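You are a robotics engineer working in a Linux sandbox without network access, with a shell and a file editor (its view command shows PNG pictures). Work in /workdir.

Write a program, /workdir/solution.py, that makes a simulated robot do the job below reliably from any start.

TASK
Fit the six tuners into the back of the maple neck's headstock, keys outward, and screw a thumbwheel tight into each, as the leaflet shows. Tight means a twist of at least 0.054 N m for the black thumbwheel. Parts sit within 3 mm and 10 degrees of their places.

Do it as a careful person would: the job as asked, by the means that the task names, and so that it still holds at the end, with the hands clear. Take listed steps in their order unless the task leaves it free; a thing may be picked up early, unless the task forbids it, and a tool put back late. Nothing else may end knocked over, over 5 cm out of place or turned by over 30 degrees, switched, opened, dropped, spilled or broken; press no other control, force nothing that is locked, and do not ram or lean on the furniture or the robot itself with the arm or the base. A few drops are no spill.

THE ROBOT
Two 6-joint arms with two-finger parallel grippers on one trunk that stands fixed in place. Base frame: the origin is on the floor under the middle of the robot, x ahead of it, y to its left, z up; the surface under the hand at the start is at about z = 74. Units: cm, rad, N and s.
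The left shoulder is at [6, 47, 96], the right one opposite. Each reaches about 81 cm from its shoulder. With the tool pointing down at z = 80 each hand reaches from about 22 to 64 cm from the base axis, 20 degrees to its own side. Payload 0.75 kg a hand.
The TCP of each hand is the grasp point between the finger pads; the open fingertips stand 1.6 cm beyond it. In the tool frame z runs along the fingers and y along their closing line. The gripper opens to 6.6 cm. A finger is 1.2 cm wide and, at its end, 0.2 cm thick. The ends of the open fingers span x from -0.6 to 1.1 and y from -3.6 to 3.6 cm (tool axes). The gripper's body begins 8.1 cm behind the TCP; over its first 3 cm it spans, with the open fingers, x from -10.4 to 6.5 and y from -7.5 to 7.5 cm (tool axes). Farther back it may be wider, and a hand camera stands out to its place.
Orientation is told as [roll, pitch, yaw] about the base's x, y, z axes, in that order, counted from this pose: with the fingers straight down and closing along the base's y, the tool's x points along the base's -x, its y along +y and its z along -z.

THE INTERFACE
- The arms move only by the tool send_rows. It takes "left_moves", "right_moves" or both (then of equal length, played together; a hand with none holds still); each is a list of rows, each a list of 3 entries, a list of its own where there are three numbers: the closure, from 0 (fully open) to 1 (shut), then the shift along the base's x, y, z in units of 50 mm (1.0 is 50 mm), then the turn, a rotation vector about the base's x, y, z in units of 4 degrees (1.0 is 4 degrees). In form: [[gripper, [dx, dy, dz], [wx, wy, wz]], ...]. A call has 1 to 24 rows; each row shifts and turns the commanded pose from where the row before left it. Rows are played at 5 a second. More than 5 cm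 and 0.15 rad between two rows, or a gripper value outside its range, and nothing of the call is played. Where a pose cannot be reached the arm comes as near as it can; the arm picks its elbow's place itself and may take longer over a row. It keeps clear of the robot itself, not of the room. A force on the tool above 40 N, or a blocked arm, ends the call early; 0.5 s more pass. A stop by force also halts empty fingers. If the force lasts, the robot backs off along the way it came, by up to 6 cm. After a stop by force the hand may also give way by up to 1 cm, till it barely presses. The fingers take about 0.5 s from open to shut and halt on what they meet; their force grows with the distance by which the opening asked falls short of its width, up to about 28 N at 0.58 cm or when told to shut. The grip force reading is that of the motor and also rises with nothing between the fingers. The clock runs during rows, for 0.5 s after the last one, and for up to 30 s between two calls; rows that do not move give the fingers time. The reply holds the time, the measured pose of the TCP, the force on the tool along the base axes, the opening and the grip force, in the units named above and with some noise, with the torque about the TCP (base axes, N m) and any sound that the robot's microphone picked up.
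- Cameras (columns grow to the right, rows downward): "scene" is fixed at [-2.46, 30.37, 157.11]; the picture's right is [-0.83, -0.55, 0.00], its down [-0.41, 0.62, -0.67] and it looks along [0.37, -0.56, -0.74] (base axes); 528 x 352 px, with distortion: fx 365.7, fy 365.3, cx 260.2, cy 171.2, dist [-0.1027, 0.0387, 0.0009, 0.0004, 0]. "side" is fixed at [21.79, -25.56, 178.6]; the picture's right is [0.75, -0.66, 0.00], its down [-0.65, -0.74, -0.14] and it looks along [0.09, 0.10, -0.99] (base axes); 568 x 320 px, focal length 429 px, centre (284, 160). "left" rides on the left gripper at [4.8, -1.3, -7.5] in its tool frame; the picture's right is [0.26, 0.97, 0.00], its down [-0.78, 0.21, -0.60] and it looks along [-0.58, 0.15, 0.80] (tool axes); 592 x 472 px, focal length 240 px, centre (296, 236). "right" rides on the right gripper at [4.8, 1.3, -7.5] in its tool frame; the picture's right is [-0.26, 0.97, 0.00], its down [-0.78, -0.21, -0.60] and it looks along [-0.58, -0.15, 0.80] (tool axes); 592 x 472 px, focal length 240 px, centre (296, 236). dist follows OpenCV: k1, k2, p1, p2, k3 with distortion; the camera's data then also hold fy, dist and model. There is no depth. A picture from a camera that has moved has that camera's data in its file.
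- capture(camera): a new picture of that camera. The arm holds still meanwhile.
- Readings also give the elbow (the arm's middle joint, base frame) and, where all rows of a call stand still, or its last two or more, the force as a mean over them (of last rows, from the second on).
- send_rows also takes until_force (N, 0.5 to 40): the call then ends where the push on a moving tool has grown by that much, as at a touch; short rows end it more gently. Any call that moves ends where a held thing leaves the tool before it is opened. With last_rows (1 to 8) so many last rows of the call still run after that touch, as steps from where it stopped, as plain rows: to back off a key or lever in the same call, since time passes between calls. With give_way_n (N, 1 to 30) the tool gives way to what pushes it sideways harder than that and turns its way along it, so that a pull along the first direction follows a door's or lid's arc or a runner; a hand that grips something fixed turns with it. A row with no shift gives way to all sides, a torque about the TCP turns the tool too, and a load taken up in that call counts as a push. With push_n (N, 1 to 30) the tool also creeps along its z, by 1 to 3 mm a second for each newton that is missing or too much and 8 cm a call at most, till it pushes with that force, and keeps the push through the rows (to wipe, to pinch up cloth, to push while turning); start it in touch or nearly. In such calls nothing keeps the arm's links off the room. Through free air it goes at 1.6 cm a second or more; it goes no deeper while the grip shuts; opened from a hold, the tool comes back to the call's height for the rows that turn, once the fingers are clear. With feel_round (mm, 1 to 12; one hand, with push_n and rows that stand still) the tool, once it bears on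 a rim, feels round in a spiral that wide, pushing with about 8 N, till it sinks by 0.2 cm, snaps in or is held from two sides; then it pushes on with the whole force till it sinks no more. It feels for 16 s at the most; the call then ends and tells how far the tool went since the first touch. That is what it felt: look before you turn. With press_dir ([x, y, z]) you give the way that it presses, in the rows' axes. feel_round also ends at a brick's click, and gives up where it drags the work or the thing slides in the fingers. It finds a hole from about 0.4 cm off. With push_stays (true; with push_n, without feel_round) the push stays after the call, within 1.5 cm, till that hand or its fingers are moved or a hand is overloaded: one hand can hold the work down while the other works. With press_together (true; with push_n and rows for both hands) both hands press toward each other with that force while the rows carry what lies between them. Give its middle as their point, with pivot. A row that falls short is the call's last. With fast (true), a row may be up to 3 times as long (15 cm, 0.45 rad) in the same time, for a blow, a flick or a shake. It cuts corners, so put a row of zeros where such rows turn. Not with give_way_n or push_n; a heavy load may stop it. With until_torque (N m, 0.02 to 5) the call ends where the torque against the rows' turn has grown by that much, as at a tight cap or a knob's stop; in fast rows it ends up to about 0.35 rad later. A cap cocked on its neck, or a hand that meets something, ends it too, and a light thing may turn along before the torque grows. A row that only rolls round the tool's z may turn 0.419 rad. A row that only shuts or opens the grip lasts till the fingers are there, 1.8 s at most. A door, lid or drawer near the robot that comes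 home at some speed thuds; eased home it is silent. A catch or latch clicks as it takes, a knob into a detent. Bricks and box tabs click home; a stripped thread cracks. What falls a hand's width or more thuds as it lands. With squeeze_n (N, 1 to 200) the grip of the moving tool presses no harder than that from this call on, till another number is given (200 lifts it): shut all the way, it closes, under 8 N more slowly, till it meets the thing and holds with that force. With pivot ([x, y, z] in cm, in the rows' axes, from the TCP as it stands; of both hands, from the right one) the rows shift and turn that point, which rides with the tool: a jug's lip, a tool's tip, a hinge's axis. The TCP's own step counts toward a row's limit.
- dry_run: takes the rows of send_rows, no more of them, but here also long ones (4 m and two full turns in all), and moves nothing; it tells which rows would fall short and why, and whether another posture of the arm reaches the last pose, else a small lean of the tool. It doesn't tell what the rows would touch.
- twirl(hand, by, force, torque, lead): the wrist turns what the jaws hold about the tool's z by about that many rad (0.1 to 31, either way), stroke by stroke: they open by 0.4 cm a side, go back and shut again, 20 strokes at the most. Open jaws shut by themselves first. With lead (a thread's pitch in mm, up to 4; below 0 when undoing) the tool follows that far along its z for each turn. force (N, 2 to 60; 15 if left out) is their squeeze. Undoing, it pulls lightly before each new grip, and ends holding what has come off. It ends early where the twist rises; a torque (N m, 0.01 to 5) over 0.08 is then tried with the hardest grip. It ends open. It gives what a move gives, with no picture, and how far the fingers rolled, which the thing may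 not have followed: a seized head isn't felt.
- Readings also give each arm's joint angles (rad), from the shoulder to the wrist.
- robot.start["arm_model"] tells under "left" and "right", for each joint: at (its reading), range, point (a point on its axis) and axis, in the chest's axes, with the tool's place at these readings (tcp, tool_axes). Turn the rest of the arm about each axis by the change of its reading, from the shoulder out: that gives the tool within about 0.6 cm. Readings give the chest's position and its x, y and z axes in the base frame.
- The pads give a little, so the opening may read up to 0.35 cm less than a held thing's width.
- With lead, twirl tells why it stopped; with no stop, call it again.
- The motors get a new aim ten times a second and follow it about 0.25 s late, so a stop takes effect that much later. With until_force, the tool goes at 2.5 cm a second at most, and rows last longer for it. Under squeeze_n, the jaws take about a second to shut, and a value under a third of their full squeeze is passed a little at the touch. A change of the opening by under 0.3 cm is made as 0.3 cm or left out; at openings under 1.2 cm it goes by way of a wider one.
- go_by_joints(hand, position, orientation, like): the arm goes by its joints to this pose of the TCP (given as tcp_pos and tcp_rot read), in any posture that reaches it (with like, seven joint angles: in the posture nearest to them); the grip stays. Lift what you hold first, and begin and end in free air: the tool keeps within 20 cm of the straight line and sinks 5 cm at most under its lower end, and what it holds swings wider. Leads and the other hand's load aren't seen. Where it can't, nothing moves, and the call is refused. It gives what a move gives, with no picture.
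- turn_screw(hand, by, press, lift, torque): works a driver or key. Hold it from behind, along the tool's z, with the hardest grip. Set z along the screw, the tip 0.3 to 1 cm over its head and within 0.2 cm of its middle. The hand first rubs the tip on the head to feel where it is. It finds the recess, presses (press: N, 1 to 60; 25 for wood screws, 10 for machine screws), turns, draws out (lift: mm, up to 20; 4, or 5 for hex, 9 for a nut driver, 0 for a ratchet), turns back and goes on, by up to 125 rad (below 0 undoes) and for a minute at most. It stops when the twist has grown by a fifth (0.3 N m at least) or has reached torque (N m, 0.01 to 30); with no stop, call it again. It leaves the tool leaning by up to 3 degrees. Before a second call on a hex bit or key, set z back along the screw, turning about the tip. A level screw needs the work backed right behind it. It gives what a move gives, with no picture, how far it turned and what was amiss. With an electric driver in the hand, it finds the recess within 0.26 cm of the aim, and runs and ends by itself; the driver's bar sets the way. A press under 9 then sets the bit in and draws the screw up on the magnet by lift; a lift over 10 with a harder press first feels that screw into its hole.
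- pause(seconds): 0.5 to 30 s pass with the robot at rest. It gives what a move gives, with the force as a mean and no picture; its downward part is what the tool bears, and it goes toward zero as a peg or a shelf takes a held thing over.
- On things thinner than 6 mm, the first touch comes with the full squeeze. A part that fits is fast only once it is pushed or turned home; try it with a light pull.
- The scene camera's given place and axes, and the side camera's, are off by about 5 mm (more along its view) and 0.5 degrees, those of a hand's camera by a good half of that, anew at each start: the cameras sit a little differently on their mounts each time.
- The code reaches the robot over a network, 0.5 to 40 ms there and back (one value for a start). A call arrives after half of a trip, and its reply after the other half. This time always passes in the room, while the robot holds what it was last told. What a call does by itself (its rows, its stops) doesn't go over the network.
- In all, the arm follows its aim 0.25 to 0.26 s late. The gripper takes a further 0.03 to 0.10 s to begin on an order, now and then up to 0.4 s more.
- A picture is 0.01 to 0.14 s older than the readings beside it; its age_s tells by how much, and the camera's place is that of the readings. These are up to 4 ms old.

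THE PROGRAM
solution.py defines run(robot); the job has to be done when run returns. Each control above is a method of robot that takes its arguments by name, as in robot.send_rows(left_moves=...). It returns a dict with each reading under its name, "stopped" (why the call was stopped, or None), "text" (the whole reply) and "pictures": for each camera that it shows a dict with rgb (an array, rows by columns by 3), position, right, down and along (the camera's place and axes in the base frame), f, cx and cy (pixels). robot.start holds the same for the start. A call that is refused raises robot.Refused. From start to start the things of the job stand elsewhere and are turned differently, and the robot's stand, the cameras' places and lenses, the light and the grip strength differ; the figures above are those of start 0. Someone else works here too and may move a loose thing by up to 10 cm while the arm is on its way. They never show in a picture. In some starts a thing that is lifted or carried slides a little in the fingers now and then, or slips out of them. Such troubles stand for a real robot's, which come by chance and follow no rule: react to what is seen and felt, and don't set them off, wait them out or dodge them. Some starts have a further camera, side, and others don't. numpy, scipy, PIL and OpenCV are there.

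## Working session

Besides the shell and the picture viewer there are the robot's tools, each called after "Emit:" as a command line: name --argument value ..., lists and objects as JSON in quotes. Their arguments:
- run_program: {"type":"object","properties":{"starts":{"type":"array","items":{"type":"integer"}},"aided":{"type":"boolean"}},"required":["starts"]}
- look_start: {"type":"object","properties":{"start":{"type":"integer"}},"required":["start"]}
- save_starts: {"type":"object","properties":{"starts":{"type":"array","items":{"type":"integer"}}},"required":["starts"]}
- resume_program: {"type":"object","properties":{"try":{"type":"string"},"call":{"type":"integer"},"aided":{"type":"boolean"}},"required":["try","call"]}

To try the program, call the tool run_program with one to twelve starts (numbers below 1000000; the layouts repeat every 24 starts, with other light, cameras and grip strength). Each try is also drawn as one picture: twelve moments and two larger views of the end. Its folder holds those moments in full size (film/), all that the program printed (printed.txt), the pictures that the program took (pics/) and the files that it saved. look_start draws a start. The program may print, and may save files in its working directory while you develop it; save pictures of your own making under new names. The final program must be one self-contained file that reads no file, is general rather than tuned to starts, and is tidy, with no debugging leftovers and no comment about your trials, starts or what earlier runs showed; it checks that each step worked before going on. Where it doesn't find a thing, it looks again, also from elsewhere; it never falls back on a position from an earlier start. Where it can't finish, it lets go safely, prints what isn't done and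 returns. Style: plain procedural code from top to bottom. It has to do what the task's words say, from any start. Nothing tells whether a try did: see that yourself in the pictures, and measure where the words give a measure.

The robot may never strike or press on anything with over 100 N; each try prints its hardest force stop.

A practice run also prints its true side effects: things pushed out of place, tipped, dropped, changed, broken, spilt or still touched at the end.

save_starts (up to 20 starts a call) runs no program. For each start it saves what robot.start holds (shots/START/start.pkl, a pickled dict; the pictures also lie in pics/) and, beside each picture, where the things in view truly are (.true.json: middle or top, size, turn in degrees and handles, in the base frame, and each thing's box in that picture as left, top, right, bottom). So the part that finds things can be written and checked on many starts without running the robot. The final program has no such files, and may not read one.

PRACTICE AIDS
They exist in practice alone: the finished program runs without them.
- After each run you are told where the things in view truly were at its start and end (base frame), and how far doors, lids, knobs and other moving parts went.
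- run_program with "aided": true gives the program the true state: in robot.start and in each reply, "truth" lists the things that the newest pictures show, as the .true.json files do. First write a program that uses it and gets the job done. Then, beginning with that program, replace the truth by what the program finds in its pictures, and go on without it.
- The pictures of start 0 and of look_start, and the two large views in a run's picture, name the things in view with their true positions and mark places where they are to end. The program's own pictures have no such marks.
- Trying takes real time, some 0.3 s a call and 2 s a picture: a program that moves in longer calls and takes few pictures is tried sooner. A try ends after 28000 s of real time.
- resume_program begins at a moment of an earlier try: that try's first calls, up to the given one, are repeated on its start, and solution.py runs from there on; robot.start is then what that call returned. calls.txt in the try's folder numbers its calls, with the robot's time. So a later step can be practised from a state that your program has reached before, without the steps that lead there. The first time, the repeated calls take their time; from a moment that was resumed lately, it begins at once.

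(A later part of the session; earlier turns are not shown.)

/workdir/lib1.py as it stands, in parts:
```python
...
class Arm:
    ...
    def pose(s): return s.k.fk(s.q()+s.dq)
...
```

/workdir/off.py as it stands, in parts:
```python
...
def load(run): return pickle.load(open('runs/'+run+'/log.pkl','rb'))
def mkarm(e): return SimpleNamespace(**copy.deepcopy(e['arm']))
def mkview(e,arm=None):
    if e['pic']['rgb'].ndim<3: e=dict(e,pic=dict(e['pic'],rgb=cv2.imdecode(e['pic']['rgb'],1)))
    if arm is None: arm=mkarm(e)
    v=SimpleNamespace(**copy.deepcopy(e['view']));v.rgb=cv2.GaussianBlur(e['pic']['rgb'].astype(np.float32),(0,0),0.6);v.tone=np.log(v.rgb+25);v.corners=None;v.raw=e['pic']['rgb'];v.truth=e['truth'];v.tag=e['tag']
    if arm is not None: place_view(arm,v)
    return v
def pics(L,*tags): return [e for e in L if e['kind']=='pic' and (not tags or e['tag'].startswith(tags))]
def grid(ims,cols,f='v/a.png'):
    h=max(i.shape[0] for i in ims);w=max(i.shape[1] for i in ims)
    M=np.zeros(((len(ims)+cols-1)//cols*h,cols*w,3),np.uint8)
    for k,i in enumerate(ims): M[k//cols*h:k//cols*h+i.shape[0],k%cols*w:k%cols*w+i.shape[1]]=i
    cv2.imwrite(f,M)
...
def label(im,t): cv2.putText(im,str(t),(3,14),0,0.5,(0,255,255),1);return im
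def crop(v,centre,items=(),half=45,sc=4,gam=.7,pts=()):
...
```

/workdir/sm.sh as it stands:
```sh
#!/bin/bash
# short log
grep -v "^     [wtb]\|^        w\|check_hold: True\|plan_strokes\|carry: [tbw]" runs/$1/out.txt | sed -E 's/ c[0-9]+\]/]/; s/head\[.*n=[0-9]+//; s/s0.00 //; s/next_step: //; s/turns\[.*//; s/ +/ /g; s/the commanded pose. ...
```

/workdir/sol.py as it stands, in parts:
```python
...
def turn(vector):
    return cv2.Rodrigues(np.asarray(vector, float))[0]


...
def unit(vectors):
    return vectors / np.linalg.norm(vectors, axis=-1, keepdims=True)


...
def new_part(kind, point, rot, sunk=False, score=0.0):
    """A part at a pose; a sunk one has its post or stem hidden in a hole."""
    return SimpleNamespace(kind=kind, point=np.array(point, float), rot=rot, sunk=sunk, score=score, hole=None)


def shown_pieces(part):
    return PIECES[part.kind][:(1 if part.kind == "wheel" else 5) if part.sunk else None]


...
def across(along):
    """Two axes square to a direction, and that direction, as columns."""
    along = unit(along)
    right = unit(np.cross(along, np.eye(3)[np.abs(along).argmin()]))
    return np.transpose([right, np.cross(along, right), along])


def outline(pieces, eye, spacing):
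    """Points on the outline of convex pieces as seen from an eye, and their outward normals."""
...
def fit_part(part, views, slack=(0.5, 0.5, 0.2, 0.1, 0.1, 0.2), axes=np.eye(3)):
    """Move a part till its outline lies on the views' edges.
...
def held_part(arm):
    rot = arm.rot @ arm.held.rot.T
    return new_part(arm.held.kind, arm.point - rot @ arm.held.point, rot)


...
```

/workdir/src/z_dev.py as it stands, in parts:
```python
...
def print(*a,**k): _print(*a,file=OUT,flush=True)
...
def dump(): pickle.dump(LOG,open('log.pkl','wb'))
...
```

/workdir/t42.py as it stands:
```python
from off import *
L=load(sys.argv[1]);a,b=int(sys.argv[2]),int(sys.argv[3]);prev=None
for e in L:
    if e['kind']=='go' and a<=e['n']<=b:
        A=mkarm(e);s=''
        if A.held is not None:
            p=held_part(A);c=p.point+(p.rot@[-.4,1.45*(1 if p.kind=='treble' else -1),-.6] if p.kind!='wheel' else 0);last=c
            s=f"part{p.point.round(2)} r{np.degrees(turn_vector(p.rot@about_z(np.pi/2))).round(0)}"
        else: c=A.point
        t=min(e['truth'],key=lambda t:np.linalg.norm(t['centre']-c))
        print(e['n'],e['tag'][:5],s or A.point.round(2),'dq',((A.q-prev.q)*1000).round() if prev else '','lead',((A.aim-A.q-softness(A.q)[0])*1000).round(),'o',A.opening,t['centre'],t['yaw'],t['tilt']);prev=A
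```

```bash
cd /workdir; ./sm.sh 030_start0 150 | tail -n 42; ls runs/030_start0
```

```text
   !! 1374 stroke 2705.6 ['stops so far: 1, the hardest at 40 N']
   !! 1376 stroke 2708.5 ['stops so far: 1, the hardest at 40 N']
   !! 1377 stroke 2710.3 ['stops so far: 1, the hardest at 40 N']
   !! 1378 stroke 2711.2 ['stops so far: 1, the hardest at 40 N']
   !! 1379 stroke 2712.5 ['stops so far: 1, the hardest at 40 N']
   !! 1381 stroke 2719.4 ['stops so far: 1, the hardest at 40 N']
   !! 1382 stroke 2720.5 ['stops so far: 1, the hardest at 40 N']
   !! 1384 stroke 2727.5 ['stops so far: 1, the hardest at 40 N']
   !! 1385 stroke 2729.2 ['stops so far: 1, the hardest at 40 N']
   !! 1386 stroke 2730.7 ['stops so far: 1, the hardest at 40 N']
   !! 1388 stroke 2737.6 ['stops so far: 1, the hardest at 40 N']
   !! 1389 stroke 2738.7 ['stops so far: 1, the hardest at 40 N']
   !! 1391 stroke 2745.8 ['stops so far: 1, the hardest at 40 N']
   !! 1392 review 2748.0 ['stops so far: 1, the hardest at 40 N']
   !! 1394 review 2750.3 ['stops so far: 1, the hardest at 40 N']
   !! 1396 review 2752.9 ['stops so far: 1, the hardest at 40 N']
   [1397 2753s] review: 3 b*[51.36 -8.52 78.64] y-91 t0 s0.80 |true[-0. 0.08 -0.03] y-91 t0
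   !! 1398 review 2756.9 ['stops so far: 1, the hardest at 40 N']
   !! 1400 review 2759.1 ['stops so far: 1, the hardest at 40 N']
   !! 1402 review 2761.4 ['stops so far: 1, the hardest at 40 N']
   [1403 2761s] review: 2 t*[56.69 -0.51 78.61] y-94 t1 s0.65 |true[ 0.06 0.09 -0.02] y-94 t0
   !! 1404 review 2763.7 ['stops so far: 1, the hardest at 40 N']
   !! 1406 review 2766.0 ['stops so far: 1, the hardest at 40 N']
   !! 1408 review 2768.4 ['stops so far: 1, the hardest at 40 N']
   [1409 2768s] review: 1 t*[56.72 -4.5 78.63] y-93 t0 s0.66 |true[ 0.03 -0.02 -0.04] y-93 t0
   !! 1410 review 2772.5 ['stops so far: 1, the hardest at 40 N']
   !! 1412 review 2774.8 ['stops so far: 1, the hardest at 40 N']
   !! 1414 review 2777.2 ['stops so far: 1, the hardest at 40 N']
   [1415 2777s] review: 0 t*[56.7 -8.51 78.61] y-93 t0 s0.70 |true[ 0.05 -0.01 -0.02] y-93 t0
   !! 1416 review 2779.5 ['stops so far: 1, the hardest at 40 N']
   !! 1418 review 2781.9 ['stops so far: 1, the hardest at 40 N']
   !! 1420 review 2784.3 ['stops so far: 1, the hardest at 40 N']
   [1421 2784s] review: 5 b*[51.28 -0.54 78.62] y-94 t0 s0.73 |true[ 0.07 0.06 -0.02] y-93 t0
   !! 1422 review 2786.5 ['stops so far: 1, the hardest at 40 N']
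   !! 1424 review 2788.9 ['stops so far: 1, the hardest at 40 N']
   !! 1426 review 2791.2 ['stops so far: 1, the hardest at 40 N']
   [1427 2791s] review: 4 b*[51.3 -4.58 78.63] y-94 t1 s0.78 |true[ 0.05 0.08 -0.03] y-94 t0
   !! 1428 review 2795.1 ['stops so far: 1, the hardest at 40 N']
   !! 1430 review 2797.6 ['stops so far: 1, the hardest at 40 N']
   !! 1432 review 2800.2 ['stops so far: 1, the hardest at 40 N']
   [1433 2800s] review: 3 b*[51.35 -8.53 78.65] y-91 t0 s0.78 |true[ 0.01 0.09 -0.05] y-91 t0 => 333333
   !! 1434 2804.9 ['stops so far: 1, the hardest at 40 N']
calls.txt
film
film.png
log.pkl
out.txt
pics
printed.txt
solution.py
```

```bash
cd /workdir; cat > sm.sh <<'E'
#!/bin/bash
# short log
grep -v "^     [wtb]\|^        w\|check_hold: True\|plan_strokes\|carry: [tbw]\|\['stops so far[^']*'\]$" runs/$1/out.txt | sed -E 's/ c[0-9]+\]/]/; s/head\[.*n=[0-9]+//; s/s0.00 //; s/next_step: //; s/turns\[.*//; s/ +/ /g; s/the commanded pose.*//' | awk '/MARK/{printf " => %s\n",$NF;next}{printf "%s%s",(NR>1&&p?"\n   ":""),substr($0,1,'${2:-135}');p=1;next}' | grep -v '^ *$'
E
./sm.sh 030_start0 150 | tail -n 32 | head -n 24; python3 t42.py 030_start0 1036 1056; grep -n "^!! 1046" runs/030_start0/out.txt; cat off.py
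```

```text
   [991 1914s] insert: True off[ 0.17 -0.04 -0.2 ] w[51.49 -4.73 80.1 ] y-100 t1 |true[-0.16 0.04 0.2 ] y137 t0
   [1000 1926s] review: 4 b*[51.3 -4.72 78.6 ] y-91 t1 s0.77 |true[-0.03 0.01 -0. ] y-90 t0 => 333123
   !! 1046 stroke 2027.0 ['stops so far: 1, the hardest at 40 N', 'stopped in row 24 (right hand): the force on the tool passed its limit at 40 N (the re
   [1048 2030s] stroke: FAILED
   [1056 2040s] review: 4 None => 333103
   [1062 2051s] inspect: b*[51.07 -4.16 79.6 ] y-131 t19 s0.78 |true[-0.01 -0.01 0.04] y-131 t19 n=2
   [1068 2063s] take: True w1.85 h14 l30 s-19 open1.76 b[51.04 -4.22 82.69] y-131 t18 |true[0.03 0.05 0.05] y-131 t18
   [1074 2079s] feel_for_hole: b[51.54 -4.61 78.61] y-90 t1 |true[-0.06 0.11 -0.01] y-90 t1
   [1074 2079s] insert: True off[ 0.12 -0.03 0.01] b[51.54 -4.61 78.61] y-90 t1 |true[-0.06 0.11 -0.01] y-90 t1
   [1084 2091s] review: 4 b*[51.48 -4.57 78.63] y-91 t1 s0.76 |true[-0.01 0.04 -0.04] y-91 t0 => 333113
   [1090 2105s] inspect: w[ 34.33 -40.97 74.83] y-2 t0 s0.93 |true[-0.1 -0.02 -0.03] y170 t0 n=2
   [1102 2124s] take: True w1.8 h-62 l20 s-0 open1.76 w[ 34.28 -40.98 76.2 ] y118 t1 |true[-0.16 0.08 0. ] y170 t1
   [1113 2140s] move_to: FAILED off[0.22 0.15 0.57]
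   [1113 2140s] insert: False off[0.23 0.16 1.42] w[51.71 -4.41 81.72] y-110 t1 |true[0.02 0.02 0.08] y-58 t6
   [1124 2161s] feel_for_hole: w[52.17 -3.6 80.66] y-110 t3 |true[-0.24 -0.3 0.84] y-41 t62
   [1124 2161s] insert: False off[0.69 0.97 0.36] w[52.17 -3.6 80.66] y-110 t3 |true[-0.24 -0.3 0.84] y-41 t62
   [1133 2177s] lay_down: w[ 42.76 -39.54 74.57] y-109 t4 s1.00 |true[-0.54 -0.56 0.13] y-52 t48
   [1139 2185s] review: 4 b*[51.46 -4.59 78.61] y-91 t0 s0.76 |true[ 0. 0.07 -0.01] y-91 t0 => 333123
   [1207 2343s] review: 4 b*[51.43 -4.58 78.64] y-95 t0 s0.76 |true[ 0. 0.07 -0.04] y-94 t0 => 333123
   [1252 2446s] review: 4 b*[51.33 -4.57 78.64] y-95 t1 s0.77 |true[ 0.01 0.07 -0.04] y-94 t0 => 333133
   [1258 2459s] inspect: w[ 42.36 -40.15 74.63] y-96 t45 s0.90 |true[-0.13 0.06 0.07] y-52 t48 n=1
   [1266 2471s] take: True w1.8 h-114 l5 flip s1 open1.76 w[ 42.5 -40.16 76.14] y-96 t45 |true[-0.07 -0.03 0.06] y-55 t47
   [1273 2481s] insert: True off[ 0.06 0.12 -0.09] w[51.41 -8.46 80.21] y-80 t1 |true[-0.09 -0.04 0.09] y-50 t2
   [1283 2495s] review: 3 b*[51.33 -8.56 78.62] y-93 t0 s0.78 |true[ 0.02 0.09 -0.01] y-92 t0 => 333233
1036 strok [51.23 -4.58 80.2 ] dq  lead [ -7.  -9.  11.   9.  -4. -13.] o 2.86 [51.6, -4.7, 80.2] 99.0 0
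1037 strok [51.28 -4.72 80.36] dq [-4.  1. -7.  4. 12. -3.] lead [ -6. -10.   6.  10.   1. -10.] o 2.86 [51.6, -4.7, 80.2] 99.0 0
1038 strok [51.33 -4.78 80.6 ] dq [-2. -1. -6. -0.  9.  1.] lead [ -5.  -9.  12.  10.  -8. -11.] o 1.79 [51.5, -4.8, 80.3] 99.0 2
1040 strok [51.56 -4.67 80.48] dq [ 234.  -62.  130. -826. -147. 2294.] lead [  3.   4.  14.  -0. -15.   3.] o 1.76 [51.6, -4.7, 80.3] -1.0 3
1041 strok [51.37 -4.51 80.49] dq [ 3. -1.  1.  2.  0.  2.] lead [ -1.   5.  13.  -2. -16.   1.] o 2.86 [51.6, -4.7, 80.2] -1.0 0
1043 strok [51.23 -4.58 81.48] dq [ -232.    46.  -128.   817.   150. -2286.] lead [ -6.  -7.   5.   7.  -0. -10.] o 2.86 [51.6, -4.7, 80.2] -1.0 0
1044 strok [51.28 -4.57 80.45] dq [  0.  16.   4.   2. -18. -11.] lead [ -6.  -7.  17.  10. -10. -10.] o 2.86 [51.6, -4.7, 80.2] -1.0 0
1045 strok [51.33 -4.83 79.94] dq [ -5.  -2.  23.   7. -20.  -6.] lead [-1. -5. -6.  2. 10. -4.] o 1.79 [51.5, -4.8, 80.2] 1.0 2
1046 strok [51.04 -4.86 80.14] dq [ 237.  -69.  130. -828. -123. 2090.] lead [ 0. 29.  6.  0.  2.  0.] o 1.74 [51.7, -4.7, 80.2] -43.0 3
1047 strok [51.16 -5.35 80.22] dq [ -5.  -8.  14.  -6.   0. -18.] lead [ 5. 37. -8.  6.  1. 18.] o 2.74 [51.7, -4.7, 80.2] -43.0 4
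1048 strok [51.1  -5.52 81.37] dq [ -4. -18.  -8.  18.  31.  -2.] lead [  9. -10.  -9.  -6.  11. -20.] o 2.91 [51.6, -4.9, 81.3] -47.0 8
1049 revie [51.22 -4.8  84.35] dq [  2. -44. -15.  19.  16.  11.] lead [  7.  23.  -2. -10.  18. -28.] o 2.94 [50.9, -3.8, 81.0] -77.0 19
1051 revie [52.44 -5.01 83.79] dq [ -224.    46.   -72.   736.    29. -1824.] lead [-3. -1. -4.  6.  2. -6.] o 6.61 [50.9, -3.8, 81.0] -77.0 19
1053 revie [52.83 -4.62 83.87] dq [ 103.   66. -171. -363.  111.  966.] lead [ 2.  1. -5.  0.  5.  0.] o 6.61 [50.9, -3.8, 81.0] -77.0 19
1055 revie [52.03 -5.07 84.04] dq [ 105.  -94.  217. -362. -137.  975.] lead [ 4.  2.  3. -7. -0.  5.] o 6.61 [50.9, -3.8, 81.0] -77.0 19
162:!! 1046 stroke 2027.0 ['stops so far: 1, the hardest at 40 N', 'stopped in row 24 (right hand): the force on the tool passed its limit at 40 N (the readings are from after the stop); the commanded pose is now the measured one']
import pickle,sys,copy,time
from sol import *
import sol
np.set_printoptions(precision=3,suppress=True,linewidth=200)
def load(run): return pickle.load(open('runs/'+run+'/log.pkl','rb'))
def mkarm(e): return SimpleNamespace(**copy.deepcopy(e['arm']))
def mkview(e,arm=None):
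    if e['pic']['rgb'].ndim<3: e=dict(e,pic=dict(e['pic'],rgb=cv2.imdecode(e['pic']['rgb'],1)))
    if arm is None: arm=mkarm(e)
    v=SimpleNamespace(**copy.deepcopy(e['view']));v.rgb=cv2.GaussianBlur(e['pic']['rgb'].astype(np.float32),(0,0),0.6);v.tone=np.log(v.rgb+25);v.corners=None;v.raw=e['pic']['rgb'];v.truth=e['truth'];v.tag=e['tag']
    if arm is not None: place_view(arm,v)
    return v
def pics(L,*tags): return [e for e in L if e['kind']=='pic' and (not tags or e['tag'].startswith(tags))]
def grid(ims,cols,f='v/a.png'):
    h=max(i.shape[0] for i in ims);w=max(i.shape[1] for i in ims)
    M=np.zeros(((len(ims)+cols-1)//cols*h,cols*w,3),np.uint8)
    for k,i in enumerate(ims): M[k//cols*h:k//cols*h+i.shape[0],k%cols*w:k%cols*w+i.shape[1]]=i
    cv2.imwrite(f,M)
def bgr(v,gam=1): return np.ascontiguousarray((255*(v.raw[:,:,::-1]/255.)**gam).astype(np.uint8))
def label(im,t): cv2.putText(im,str(t),(3,14),0,0.5,(0,255,255),1);return im
def crop(v,centre,items=(),half=45,sc=4,gam=.7,pts=()):
    cen=project(v,np.array(centre,float)).round().astype(int)
    im=cv2.getRectSubPix(bgr(v,gam),(2*half+1,2*half+1),(float(cen[0]),float(cen[1])))
    im=cv2.resize(im,None,fx=sc,fy=sc,interpolation=cv2.INTER_CUBIC)
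    for X in items:
        P=(project(v,X)-cen+half+.5)*sc-.5
        cv2.polylines(im,[np.int32(cv2.convexHull(np.float32(P))*8)],True,(0,0,255),1,cv2.LINE_AA,3)
    for X in pts:
        for p in ((project(v,X)-cen+half+.5)*sc-.5).reshape(-1,2): cv2.circle(im,tuple(int(a) for a in p.round()),1,(0,0,255),-1)
    return im

def calibrated(L):
    P=pics(L,'head','find');arm=mkarm(P[-1]);arm.reading=None
    V=[mkview(e,arm) for e in P];obs=[(v,camera_over_headstock(v)) for v in V]
    nr=sol.note_reading;sol.note_reading=lambda *a:0
    head=calibrate(arm,[o for o in obs if o[1] is not None]);sol.note_reading=nr
    return arm,head
def cached(run):
    import os
    L=load(run);f=f'runs/{run}/cal.pkl'
    if not os.path.exists(f): pickle.dump(calibrated(L),open(f,'wb'))
    return (L,)+pickle.load(open(f,'rb'))
```

```bash
cd /workdir; cat t58.py; ./sm.sh 030_start2 140 | head -n 40; echo; grep "check_hold\|take:\|feel\|insert\|carry" runs/030_start7/out.txt | sed -E 's/ +/ /g' | cut -c1-200 | head -n 30
```

```text
from off import *
ims=[]
for run,ns in (('027_start4',(133,254,480)),('027_start0',(93,61,247))):
    L=load(run)
    for e in pics(L,'check_hold'):
        if e['n'] in ns:
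            v=mkview(e);ims.append(label(bgr(v,.8)[120:440,130:470].copy(),f"{run} {e['n']}"))
grid(ims,3)
[20 23s] find_headstock: [64.66 -4.65 78.6 ] yaw 0.0 d[0.36 0.35 0. ] err[ -6.23 12.02 -21.11 25.81 0.69 29.06]
   [44 50s] survey: [[48.4, -26.7, 75.6], [51.4, -0.4, 77.2]] => 000000
   [50 77s] inspect: t*[54.79 -5.5 77.08] y-80 t2 s0.61 |true[0.11 0.09 0.08] y-80 t0 n=12
   [64 97s] take: True w2.38 h45 l64 s1 open2.43 t[54.75 -5.45 80.06] y-81 t2 |true[0.04 0.05 0.1 ] y-82 t1
   [73 111s] lay_down: t[ 47.28 -39.59 76.63] y-80 t12 s1.00 |true[ 0.24 1.8 -0.44] y-175 t90 => 000000
   [81 125s] inspect: None n=11
   [117 166s] survey: [[51.7, -0.4, 77.2], [48.7, -26.7, 75.6]] => 000000
   [123 192s] inspect: t*[53.82 -0.11 77.14] y-80 t1 s0.74 |true[0.08 0.12 0.06] y-80 t0 n=12
   [136 210s] take: True w2.38 h45 l62 s-1 open2.42 t[53.74 -0.09 80.18] y-79 t1 |true[0.06 0.19 0.12] y-81 t1
   [145 222s] lay_down: t[44.2 -5.06 76.57] y-79 t1 s1.00 |true[-0.5 0.54 -0.7 ] y-171 t90 => 000000
   [153 237s] inspect: None n=11
   [189 278s] survey: [[51.7, -0.4, 77.2], [48.7, -26.7, 75.6]] => 000000
   [195 312s] inspect: t[ 47.33 -36.84 75.46] y-173 t90 s0.73 |true[-0.1 0.06 0.02] y-175 t90 n=12
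   [210 338s] take: True w1.85 h-75 l40 flip s-8 open1.74 t[ 47.23 -36.64 76.7 ] y-172 t90 |true[-0.11 0.06 -0. ] y-173 t90
   [220 362s] feel_for_hole: t[54.64 -5.81 77.1 ] y-80 t2 |true[-0.04 0.19 0.15] y-81 t2
   [220 362s] insert: True off[-0.15 -0.31 0.03] t[54.64 -5.81 77.1 ] y-80 t2 |true[-0.04 0.19 0.15] y-81 t2
   [231 378s] inspect: t*[54.69 -5.59 77.08] y-81 t2 s0.75 |true[-0.01 0.11 0.07] y-81 t0 n=12 => 000000
   [237 392s] inspect: None n=11 => 000000
   [243 401s] inspect: t*[54.66 -5.61 77.16] y-81 t1 s0.78 |true[0.02 0.13 0.02] y-81 t0 n=12 => 000000
   [249 414s] inspect: None n=11 => 000000

[58 94s c0] take: True w2.38 h40 l59 s1 open2.45 t[ 51.61 -12.07 79.86] y-85 t1 s0.00 |true[ 0.22 -0.1 0.13] y-84 t2
[59 94s c0] check_hold: True open2.45 at[ 1.11 -0.24 -0.05] hold[-0.39 0.17 1.06] z[-0.55 0.78 -0.29] t[ 51.25 -12.35 80. ] y-84 t15 s0.00 |true[0.74 0.3 0.35] y-84 t2
[61 100s c0] check_hold: True open2.45 at[ 1.06 -0.27 0.14] hold[-0.42 0.23 1. ] z[-0.5 0.7 -0.51] t[ 42.37 -40.09 77.78] y-84 t2 s0.00 |true[0.47 0.13 0.03] y-84 t2
[63 104s c0] check_hold: True open2.45 at[ 1.06 -0.27 0.05] hold[-0.46 0.27 0.95] z[-0.51 0.71 -0.49] t[ 42.31 -40.06 78.14] y-83 t16 s0.00 |true[ 0.5 0.13 -0.06] y-83 t14
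[63 104s c1] carry: t[ 42.24 -40.14 76.53] y-84 t15 s0.00 h42 l44 s2
[110 187s c0] take: True w2.38 h41 l59 s1 open2.45 t[50.71 -1.12 79.81] y-85 t2 s0.00 |true[ 0.13 -0.06 0.18] y-84 t2
[111 187s c0] check_hold: True open2.45 at[ 0.96 -0.29 0.22] hold[-0.38 0.13 0.94] z[-0.5 0.69 -0.53] t[50.63 -1.22 79.95] y-84 t2 s0.00 |true[0.19 0.06 0.03] y-84 t2
[115 192s c0] check_hold: True open2.45 at[ 1.01 -0.3 0.16] hold[-0.43 0.17 0.96] z[-0.5 0.69 -0.52] t[67.01 -1.31 82.07] y-90 t1 s0.00 |true[0.29 0.18 0.06] y-90 t0
[115 192s c0] carry: t*[66.94 -1.14 78.6 ] y-90 t0 s0.00 hole2 h36 l58 s3
[122 212s c0] feel_for_hole: t[67.37 -0.83 79.52] y-90 t2 s0.00 |true[-0.2 -0.12 -0.38] y-91 t15
[123 225s c0] feel_for_hole: t[67.41 -0.82 79.5 ] y-90 t3 s0.00 |true[-0.24 -0.14 -0.38] y-92 t16
[124 237s c0] feel_for_hole: t[67.39 -0.87 79.47] y-90 t4 s0.00 |true[-0.23 -0.19 -0.36] y-92 t16
[125 250s c0] feel_for_hole: t[67.28 -0.85 79.31] y-90 t4 s0.00 |true[-0.12 -0.41 -0.2 ] y-98 t12
[125 250s c0] insert: True off[0.34 0.29 0.71] t[67.28 -0.85 79.31] y-90 t4 s0.00 |true[-0.12 -0.41 -0.2 ] y-98 t12
[195 352s c0] take: True w2.38 h40 l59 s-0 open2.45 t[51.25 -6.59 79.81] y-86 t1 s0.00 |true[0.07 0.03 0.18] y-84 t2
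[196 352s c0] check_hold: True open2.45 at[ 1.12 -0.26 -0.08] hold[-0.45 0.2 1.04] z[-0.55 0.78 -0.31] t[50.9 -6.87 79.99] y-85 t14 s0.00 |true[0.57 0.44 0.33] y-84 t2
[198 356s c0] check_hold: True open2.45 at[ 0.99 -0.25 0.1 ] hold[-0.48 0.31 0.85] z[-0.47 0.64 -0.61] t[40.84 4.98 77.81] y-85 t6 s0.00 |true[ 0.23 0.04 -0.17] y-84 t2
[202 365s c0] check_hold: True open2.41 at[ 0.95 -0.23 0.01] hold[-0.48 0.35 0.78] z[-0.48 0.65 -0.59] t[40.73 4.89 78.1 ] y-85 t16 s0.00 |true[ 0.36 -0.09 -0.24] y-88 t20
[202 365s c1] carry: t[40.74 4.86 76.54] y-85 t14 s0.00 h41 l38 s2
[264 466s c0] take: True w4.8 h-78 l35 flip s-7 open4.73 t[ 37.02 -38.93 76.47] y-98 t64 s0.00 |true[ 0.2 -0.02 0.1 ] y-98 t64
[265 466s c0] check_hold: True open4.73 at[0.72 1.54 0.4 ] hold[-0.43 1.53 0.7 ] z[-0.49 -0. -0.87] t[ 36.96 -38.92 76.52] y-98 t63 s0.00 |true[ 0.25 -0.04 0.06] y-98 t64
[267 471s c0] check_hold: True open4.73 at[0.72 1.54 0.38] hold[-0.46 1.54 0.67] z[-0.49 -0.02 -0.87] t[ 51.92 -12.04 80.64] y-86 t1 s0.00 |true[0.2 0.1 0.04] y-85 t1
[267 471s c0] carry: t*[ 51.73 -12.04 77.15] y-85 t0 s0.00 h95 l30 s-0
[274 487s c0] feel_for_hole: t[ 51.54 -12.43 77.1 ] y-85 t2 s0.00 |true[ 0.08 -0.05 0.16] y-82 t2
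[274 487s c0] insert: True off[-0.19 -0.39 -0.05] t[ 51.54 -12.43 77.1 ] y-85 t2 s0.00 |true[ 0.08 -0.05 0.16] y-82 t2
```

```bash
cd /workdir; cat > t64.py <<'E'
from off import *
ims=[]
for run,ns in (('030_start7',(59,111,115,196)),('030_start2',(65,137))):
    L=load(run)
    for e in pics(L,'check_hold'):
        if e['n'] in ns:
            v=mkview(e);A=mkarm(e);p=held_part(A)
            pts,_=outline(shown_pieces(p),(v.position-p.point)@p.rot,0.14)
            ims.append(label(crop(v,p.point,half=70,sc=3,pts=[p.point+pts@p.rot.T]),f"{run} {e['n']}"))
grid(ims,3)
E
python3 t64.py
```

```text
(no output)
```

View /workdir/v/a.png

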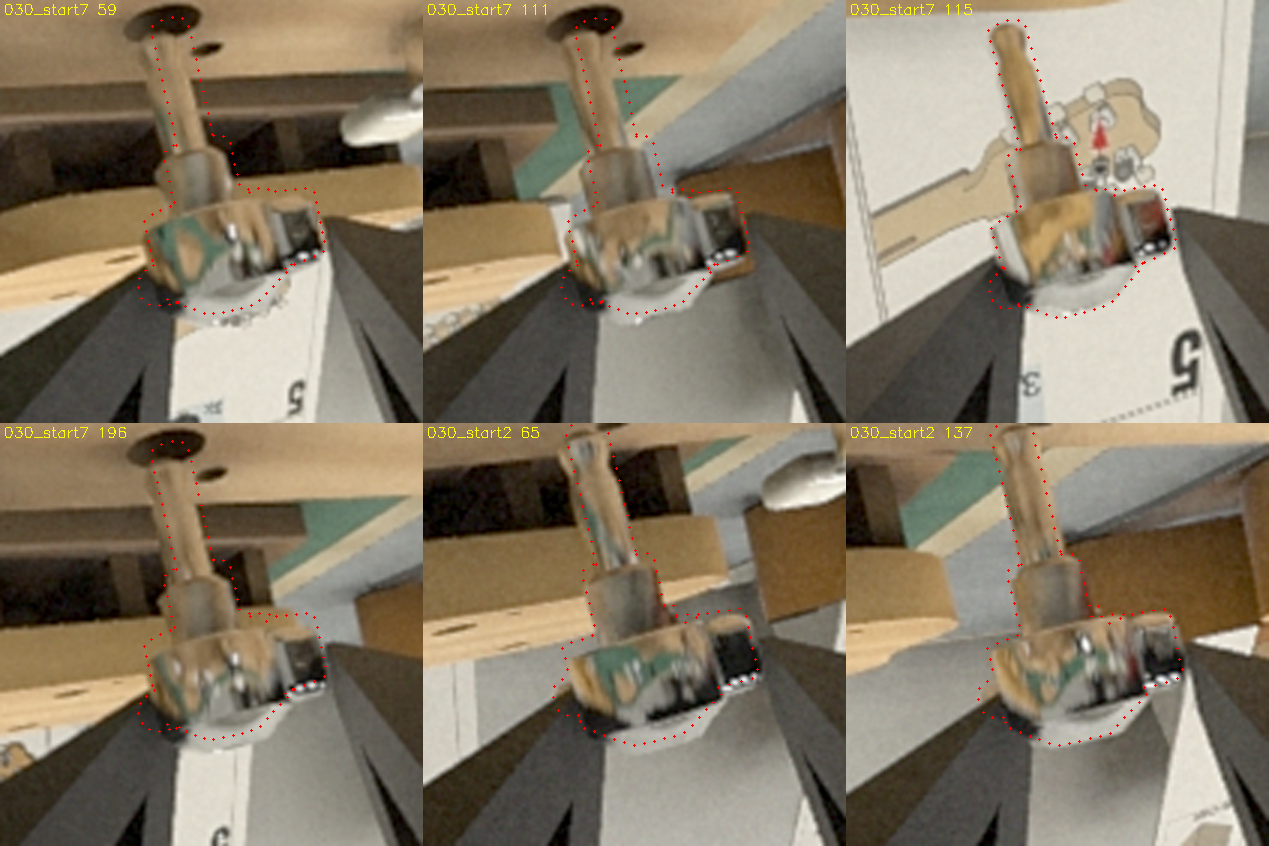

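```bash
cd /workdir; ls runs | tail -n 22 | tr '\n' ' '; cat > t65.py <<'E'
# dataset of carries: prior hold, views, truth
from off import *
import glob,os
D=[]
for run in sorted(os.path.basename(f) for f in glob.glob('runs/0[23][0789]_start*')):
    if not os.path.exists(f'runs/{run}/log.pkl') or run[:3] in('020',): continue
    L=load(run);M=[e for e in L if e['kind']=='mark']
    if not M: continue
    d=M[0]['d'];cur=None
    for e in L:
        if e['arm']['held'] is None: cur=None
        elif e['kind']=='pic' and e['tag']=='check_hold' and e['truth']:
            if cur is None: cur=dict(run=run,d=d,pics=[],head=e['bench'].head.point,closed=False);D.append(cur)
            if not cur['closed']: cur['pics'].append({k:v for k,v in e.items() if k!='bench'})
        elif cur and e['tag'] in('insert','feel_for_hole','lay_down'): cur['closed']=True
print(len(D),sum(len(c['pics']) for c in D))
pickle.dump(D,open('carries.pkl','wb'))
E
python3 t65.py; ls -la carries.pkl
```

```text
021_start1 022_start1 023_start0 023_start12 023_start4 024_start12 024_start4 025_start4 026_start4 027_start0 027_start12 027_start15 027_start4 028_start0 029_start1 029_start3 029_start4 029_start9 030_start0 030_start14 030_start2 030_start7 103 244
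-rw-r--r-- 1 agent agent 93248097 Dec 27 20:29 carries.pkl
```

```bash
cd /workdir; cat > t66.py <<'E'
from off import *
D=pickle.load(open('carries.pkl','rb'))
def centre(p): return p.point+(p.rot@[-.4,1.45*(1 if p.kind=='treble' else -1),-.6] if p.kind!='wheel' else 0)
def err(A,e,d):
    p=held_part(A);T=[t for t in e['truth'] if t['name'].startswith({'wheel':'black'}.get(p.kind,p.kind))]
    if not T: return np.full(4,np.nan)
    t=min(T,key=lambda t:np.linalg.norm(t['centre']-centre(p)+d))
    return np.r_[np.array(t['centre'])+d-centre(p),t['tilt']-np.degrees(np.arccos(np.clip(p.rot[2,2],-1,1)))]
def v_none(A,v): return 0
def mk(slack,margin=0.0,ray=False,thr=.4):
  def f(arm,view):
    part, fits = held_part(arm), []
    axes=across(part.point-view.position) if ray else arm.rot
    for x, z, pivot in [(0, 0, 0)] + [(x, z, pivot) for x in (-0.4, 0, 0.4) for z in (0, 0.4) for pivot in (-0.3, 0, 0.3)]:
        swing = turn(pivot * arm.rot[:, 1])
        guess = new_part(part.kind, arm.point + arm.rot @ [x, 0, z] + swing @ (part.point - arm.point), swing @ part.rot)
        fits.append(fit_part(guess, [view], slack, axes))
        fits[-1].score -= 0.05 * np.linalg.norm([x, z, pivot])+margin*(len(fits)>1)
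        if fits[0].score > 0.75-margin: break
    best = max(fits, key=lambda fit: fit.score)
    if best.score > thr: arm.held.point, arm.held.rot = (view.point - best.point) @ best.rot, best.rot.T @ view.rot
    return fits[0].score,best.score
  return f
VAR=dict(none=v_none,cur=mk((0.25, 0.08, 0.25, 0.05, 0.15, 0.08)),marg=mk((0.25, 0.08, 0.25, 0.05, 0.15, 0.08),.1),tight=mk((0.08, 0.08, 0.08, 0.03, 0.04, 0.04),.1),tighter=mk((0.04, 0.04, 0.04, 0.02, 0.02, 0.02),.1))
R=[]
for c in D:
    views=[mkview(e) for e in c['pics']];row={}
    A0=mkarm(c['pics'][0])
    if abs(mkarm(c['pics'][-1]).opening-A0.held.width)>.35: continue
    for name,f in VAR.items():
        held=copy.deepcopy(A0.held);sc=[]
        for e,v in zip(c['pics'],views):
            A=mkarm(e);A.held=held;sc.append(f(A,v))
        row[name]=err(A,e,c['d']);row[name+'s']=sc
    row.update(run=c['run'],n=c['pics'][0]['n'],w=held.width,lean=np.degrees(np.arccos(-A.rot[2,2])),athead=np.linalg.norm((A.point-c['head'])[:2])<7)
    R.append(row)
pickle.dump(R,open('carres.pkl','wb'))
for w in sorted({r['w'] for r in R}):
    S=[r for r in R if r['w']==w and r['athead']]
    if not S: continue
    print('w',w,len(S))
    for name in VAR:
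        E=np.array([r[name] for r in S]);h=np.hypot(E[:,0],E[:,1])
        print(f"   {name:8} xy med {np.nanmedian(h):.2f} p90 {np.nanpercentile(h,90):.2f} max {np.nanmax(h):.2f} | z med {np.nanmedian(abs(E[:,2])):.2f} max {np.nanmax(abs(E[:,2])):.2f} | tilt med {np.nanmedian(abs(E[:,3])):.1f} max {np.nanmax(abs(E[:,3])):.1f}")
E
time python3 t66.py
```

```text
w 1.8 30
   none     xy med 0.07 p90 0.12 max 0.24 | z med 0.12 max 0.24 | tilt med 0.8 max 18.3
   cur      xy med 0.10 p90 0.16 max 0.22 | z med 0.12 max 0.21 | tilt med 1.4 max 4.7
   marg     xy med 0.10 p90 0.16 max 0.37 | z med 0.12 max 0.21 | tilt med 1.3 max 4.7
   tight    xy med 0.11 p90 0.18 max 0.36 | z med 0.16 max 0.29 | tilt med 0.9 max 8.6
   tighter  xy med 0.16 p90 0.60 max 0.67 | z med 0.17 max 0.54 | tilt med 1.1 max 17.1
w 1.85 17
   none     xy med 0.11 p90 0.17 max 0.19 | z med 0.06 max 0.18 | tilt med 0.8 max 2.5
   cur      xy med 0.16 p90 0.28 max 0.31 | z med 0.10 max 0.39 | tilt med 0.5 max 1.6
   marg     xy med 0.15 p90 0.28 max 0.31 | z med 0.09 max 0.17 | tilt med 0.6 max 1.3
   tight    xy med 0.17 p90 0.28 max 0.38 | z med 0.08 max 0.16 | tilt med 0.8 max 14.9
   tighter  xy med 0.21 p90 0.48 max 0.59 | z med 0.12 max 0.22 | tilt med 0.7 max 18.5
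w 2.24 26
   none     xy med 0.08 p90 0.16 max 0.23 | z med 0.09 max 0.36 | tilt med 1.5 max 8.8
   cur      xy med 0.11 p90 0.20 max 0.25 | z med 0.09 max 0.35 | tilt med 0.5 max 1.5
   marg     xy med 0.11 p90 0.20 max 0.25 | z med 0.09 max 0.35 | tilt med 0.5 max 1.5
   tight    xy med 0.13 p90 0.25 max 0.31 | z med 0.09 max 0.32 | tilt med 0.9 max 8.2
   tighter  xy med 0.12 p90 0.44 max 0.69 | z med 0.14 max 0.61 | tilt med 2.0 max 18.0
w 2.38 3
   none     xy med 0.15 p90 0.32 max 0.36 | z med 0.17 max 0.33 | tilt med 3.1 max 11.6
   cur      xy med 0.17 p90 0.31 max 0.34 | z med 0.02 max 0.06 | tilt med 0.2 max 0.8
   marg     xy med 0.34 p90 0.45 max 0.48 | z med 0.06 max 0.25 | tilt med 0.8 max 10.1
   tight    xy med 0.26 p90 0.44 max 0.48 | z med 0.07 max 0.28 | tilt med 1.5 max 9.9
   tighter  xy med 0.50 p90 0.75 max 0.82 | z med 0.33 max 0.44 | tilt med 11.3 max 16.8
w 4.8 3
   none     xy med 0.11 p90 0.13 max 0.13 | z med 0.14 max 0.16 | tilt med 0.6 max 1.0
   cur      xy med 0.17 p90 0.23 max 0.25 | z med 0.06 max 0.07 | tilt med 0.4 max 3.5
   marg     xy med 0.17 p90 0.23 max 0.25 | z med 0.06 max 0.07 | tilt med 0.4 max 3.5
   tight    xy med 0.09 p90 0.17 max 0.19 | z med 0.06 max 0.12 | tilt med 0.1 max 1.0
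   tighter  xy med 0.22 p90 0.39 max 0.43 | z med 0.08 max 0.30 | tilt med 0.6 max 0.8
real	0m46.351s
user	0m44.327s
sys	0m0.297s
```

```bash
cd /workdir; cat > t67.py <<'E'
from off import *
D=pickle.load(open('carries.pkl','rb'));R=pickle.load(open('carres.pkl','rb'))
C={(c['run'],c['pics'][0]['n']):c for c in D}
for w in sorted({r['w'] for r in R}):
    out=[]
    for r in R:
        if r['w']!=w or not r['athead']: continue
        e=C[r['run'],r['n']]['pics'][-1];A=mkarm(e);ray=unit(held_part(A).point-e['view']['position']);y=A.rot[:,1];x=unit(np.cross(y,ray));X=np.c_[x,np.cross(ray,x),ray]
        out.append(np.r_[r['none'][:3]@X,r['cur'][:3]@X,(r['none'][:3]-r['cur'][:3])@X])
        if w==2.38: print(r['run'],r['n'],round(r['lean']),r['none'],r['cur'],np.round(r['curs'],2).tolist())
    if out: print(w,len(out),np.nanmean(out,0).round(2),np.nanstd(out,0).round(2))
E
python3 t67.py
```

```text
1.8 30 [-0.08  0.01 -0.07 -0.1   0.05 -0.07  0.02 -0.04 -0.01] [0.09 0.05 0.06 0.05 0.07 0.09 0.08 0.03 0.08]
1.85 17 [-0.03 -0.04 -0.01 -0.07 -0.03  0.01  0.04 -0.   -0.02] [0.09 0.08 0.07 0.1  0.09 0.18 0.07 0.05 0.18]
2.24 26 [ 0.02  0.   -0.02 -0.07  0.04 -0.04  0.08 -0.04  0.03] [0.15 0.05 0.07 0.08 0.04 0.16 0.17 0.03 0.16]
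027_start15 213 34 [  0.327   0.15    0.333 -11.583] [ 0.145  0.094  0.02  -0.154] [[0.65, 0.65], [0.65, 0.76], [0.79, 0.79]]
030_start14 58 41 [-0.064  0.103  0.009 -2.373] [ 0.078  0.04  -0.016  0.17 ] [[0.79, 0.79], [0.82, 0.82]]
030_start7 111 58 [ 0.15   0.018  0.171 -3.063] [ 0.289  0.181  0.055 -0.849] [[0.79, 0.79], [0.79, 0.79]]
2.38 3 [-0.22  0.04  0.06 -0.08  0.04  0.18 -0.14  0.   -0.12] [0.2  0.06 0.08 0.04 0.01 0.11 0.17 0.07 0.09]
4.8 3 [-0.1   0.04  0.05 -0.07  0.1   0.   -0.03 -0.06  0.04] [0.11 0.05 0.05 0.05 0.05 0.13 0.08 0.01 0.1 ]
```

```bash
cd /workdir; python3 - <<'E'
s=open('t66.py').read()
a=s.index('def mk(');b=s.index('R=[]')
s=s[:a]+'''def mk(slack,margin=0.0,dead=0,pen=.05,zs=(0,.4),early=.75):
  def f(arm,view):
    part, fits = held_part(arm), []
    for x, z, pivot in [(0, 0, 0)] + [(x, z, pivot) for x in (-0.4, 0, 0.4) for z in zs for pivot in (-0.3, 0, 0.3)]:
        swing = turn(pivot * arm.rot[:, 1])
        guess = new_part(part.kind, arm.point + arm.rot @ [x, 0, z] + swing @ (part.point - arm.point), swing @ part.rot)
        fits.append(fit_part(guess, [view], slack, arm.rot))
        fits[-1].score -= pen * np.linalg.norm([x, z, pivot])+margin*(len(fits)>1)
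        if fits[0].score > early: break
    best = max(fits, key=lambda fit: fit.score)
    if best.score > .4:
        ray=unit(view.point-view.position)
        depth=(best.point+best.rot@arm.held.point-view.point)@ray
        best.point=best.point-ray*np.clip(depth,-dead,dead)
        arm.held.point, arm.held.rot = (view.point - best.point) @ best.rot, best.rot.T @ view.rot
    return fits[0].score,best.score
  return f
S0=(0.25, 0.08, 0.25, 0.05, 0.15, 0.08)
VAR=dict(none=v_none,cur=mk(S0),dead=mk(S0,0,.3),deadm=mk(S0,.06,.3),deadp=mk(S0,0,.3,.2),deadm2=mk(S0,.12,.3),dead1=mk(S0,.06,1))
'''+s[b:]
s=s.replace("if r['w']==w and r['athead']]","if r['w']==w and (r['athead'] or w==2.38)]")
open('t66.py','w').write(s)
E
time python3 t66.py
```

```text
w 1.8 30
   none     xy med 0.07 p90 0.12 max 0.24 | z med 0.12 max 0.24 | tilt med 0.8 max 18.3
   cur      xy med 0.10 p90 0.16 max 0.22 | z med 0.12 max 0.21 | tilt med 1.4 max 4.7
   dead     xy med 0.09 p90 0.17 max 0.18 | z med 0.14 max 0.33 | tilt med 1.4 max 4.8
   deadm    xy med 0.09 p90 0.17 max 0.18 | z med 0.14 max 0.33 | tilt med 1.4 max 4.8
   deadp    xy med 0.09 p90 0.17 max 0.18 | z med 0.14 max 0.33 | tilt med 1.4 max 4.8
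   deadm2   xy med 0.08 p90 0.17 max 0.18 | z med 0.14 max 0.33 | tilt med 1.4 max 4.8
   dead1    xy med 0.09 p90 0.17 max 0.20 | z med 0.14 max 0.38 | tilt med 1.4 max 4.8
w 1.85 17
   none     xy med 0.11 p90 0.17 max 0.19 | z med 0.06 max 0.18 | tilt med 0.8 max 2.5
   cur      xy med 0.16 p90 0.28 max 0.31 | z med 0.10 max 0.39 | tilt med 0.5 max 1.6
   dead     xy med 0.13 p90 0.17 max 0.23 | z med 0.07 max 0.26 | tilt med 0.7 max 1.6
   deadm    xy med 0.13 p90 0.17 max 0.23 | z med 0.07 max 0.21 | tilt med 0.7 max 1.3
   deadp    xy med 0.13 p90 0.17 max 0.23 | z med 0.07 max 0.21 | tilt med 0.7 max 1.3
   deadm2   xy med 0.13 p90 0.17 max 0.23 | z med 0.07 max 0.16 | tilt med 0.7 max 1.3
   dead1    xy med 0.13 p90 0.17 max 0.23 | z med 0.07 max 0.16 | tilt med 0.7 max 1.3
w 2.24 26
   none     xy med 0.08 p90 0.16 max 0.23 | z med 0.09 max 0.36 | tilt med 1.5 max 8.8
   cur      xy med 0.11 p90 0.20 max 0.25 | z med 0.09 max 0.35 | tilt med 0.5 max 1.5
   dead     xy med 0.08 p90 0.14 max 0.17 | z med 0.06 max 0.19 | tilt med 0.6 max 1.5
   deadm    xy med 0.08 p90 0.14 max 0.17 | z med 0.06 max 0.19 | tilt med 0.6 max 1.5
   deadp    xy med 0.08 p90 0.14 max 0.17 | z med 0.06 max 0.19 | tilt med 0.6 max 1.5
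   deadm2   xy med 0.08 p90 0.14 max 0.17 | z med 0.06 max 0.19 | tilt med 0.6 max 1.5
   dead1    xy med 0.08 p90 0.14 max 0.17 | z med 0.06 max 0.19 | tilt med 0.6 max 1.5
w 2.38 8
   none     xy med 0.25 p90 0.37 max 0.39 | z med 0.14 max 0.39 | tilt med 1.2 max 11.6
   cur      xy med 0.35 p90 0.41 max 0.51 | z med 0.06 max 0.29 | tilt med 1.2 max 11.1
   dead     xy med 0.16 p90 0.28 max 0.30 | z med 0.05 max 0.12 | tilt med 1.2 max 5.3
   deadm    xy med 0.16 p90 0.34 max 0.51 | z med 0.05 max 0.26 | tilt med 1.5 max 10.2
   deadp    xy med 0.16 p90 0.28 max 0.30 | z med 0.05 max 0.08 | tilt med 1.3 max 5.3
   deadm2   xy med 0.19 p90 0.56 max 0.68 | z med 0.05 max 0.34 | tilt med 1.5 max 13.7
   dead1    xy med 0.16 p90 0.35 max 0.55 | z med 0.05 max 0.25 | tilt med 1.5 max 10.1
w 4.8 3
   none     xy med 0.11 p90 0.13 max 0.13 | z med 0.14 max 0.16 | tilt med 0.6 max 1.0
   cur      xy med 0.17 p90 0.23 max 0.25 | z med 0.06 max 0.07 | tilt med 0.4 max 3.5
   dead     xy med 0.10 p90 0.18 max 0.20 | z med 0.05 max 0.12 | tilt med 0.3 max 3.4
   deadm    xy med 0.10 p90 0.18 max 0.20 | z med 0.05 max 0.12 | tilt med 0.3 max 3.4
   deadp    xy med 0.10 p90 0.18 max 0.20 | z med 0.05 max 0.12 | tilt med 0.3 max 3.4
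   deadm2   xy med 0.10 p90 0.18 max 0.20 | z med 0.05 max 0.12 | tilt med 0.3 max 3.4
   dead1    xy med 0.10 p90 0.18 max 0.20 | z med 0.05 max 0.12 | tilt med 0.3 max 3.4
real	1m1.272s
user	0m55.813s
sys	0m0.273s
```

```bash
cd /workdir; ls runs/030_start2/film shots/2/pics; python3 -c "
import json
for t in json.load(open('shots/2/pics/000_scene.true.json'))[:30] if isinstance(json.load(open('shots/2/pics/000_scene.true.json')),list) else json.load(open('shots/2/pics/000_scene.true.json')).get('things',[]):
    if not t['name'].startswith(('black','treble','bass')): print(t)
"; python3 -c "
import cv2,numpy as np
a=cv2.imread('shots/2/pics/000_scene.png');cv2.imwrite('v/a.png',cv2.resize(a,None,fx=2.4,fy=2.4,interpolation=cv2.INTER_CUBIC))"
```

```text
runs/030_start2/film:
00_0s.png
01_19s.png
02_38s.png
03_82s.png
04_103s.png
05_125s.png
06_158s.png
07_208s.png
08_245s.png
09_306s.png
10_362s.png
11_417s.png

shots/2/pics:
000_left.json
000_left.png
000_left.true.json
000_right.json
000_right.png
000_right.true.json
000_scene.json
000_scene.png
000_scene.true.json
000_side.json
000_side.png
000_side.true.json
{'name': 'tuner block', 'centre': [51.3, -0.5, 75.6], 'size': [16.5, 8.0, 3.2], 'yaw': -80.0, 'tilt': 0, 'foot_top_z': [74.0, 77.2], 'box': [195, 238, 245, 319]}
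{'name': 'thumbwheel block', 'centre': [48.3, -27.0, 74.8], 'size': [13.2, 8.0, 1.6], 'yaw': -90.0, 'tilt': 0, 'foot_top_z': [74.0, 75.6], 'box': [218, 173, 251, 213]}
{'name': 'red tape gun', 'centre': [55.6, 19.4, 76.9], 'size': [30.7, 12.5, 5.8], 'yaw': 2.0, 'tilt': 0, 'foot_top_z': [74.0, 79.8], 'handles': [[46.4, 17.4, 76.9]], 'box': [98, 331, 277, 359]}
{'name': 'maple guitar neck', 'centre': [64.3, -29.2, 77.6], 'size': [64.5, 8.4, 2.7], 'yaw': -90.0, 'tilt': 0, 'foot_top_z': [76.3, 78.9], 'box': [130, 110, 196, 288]}
```

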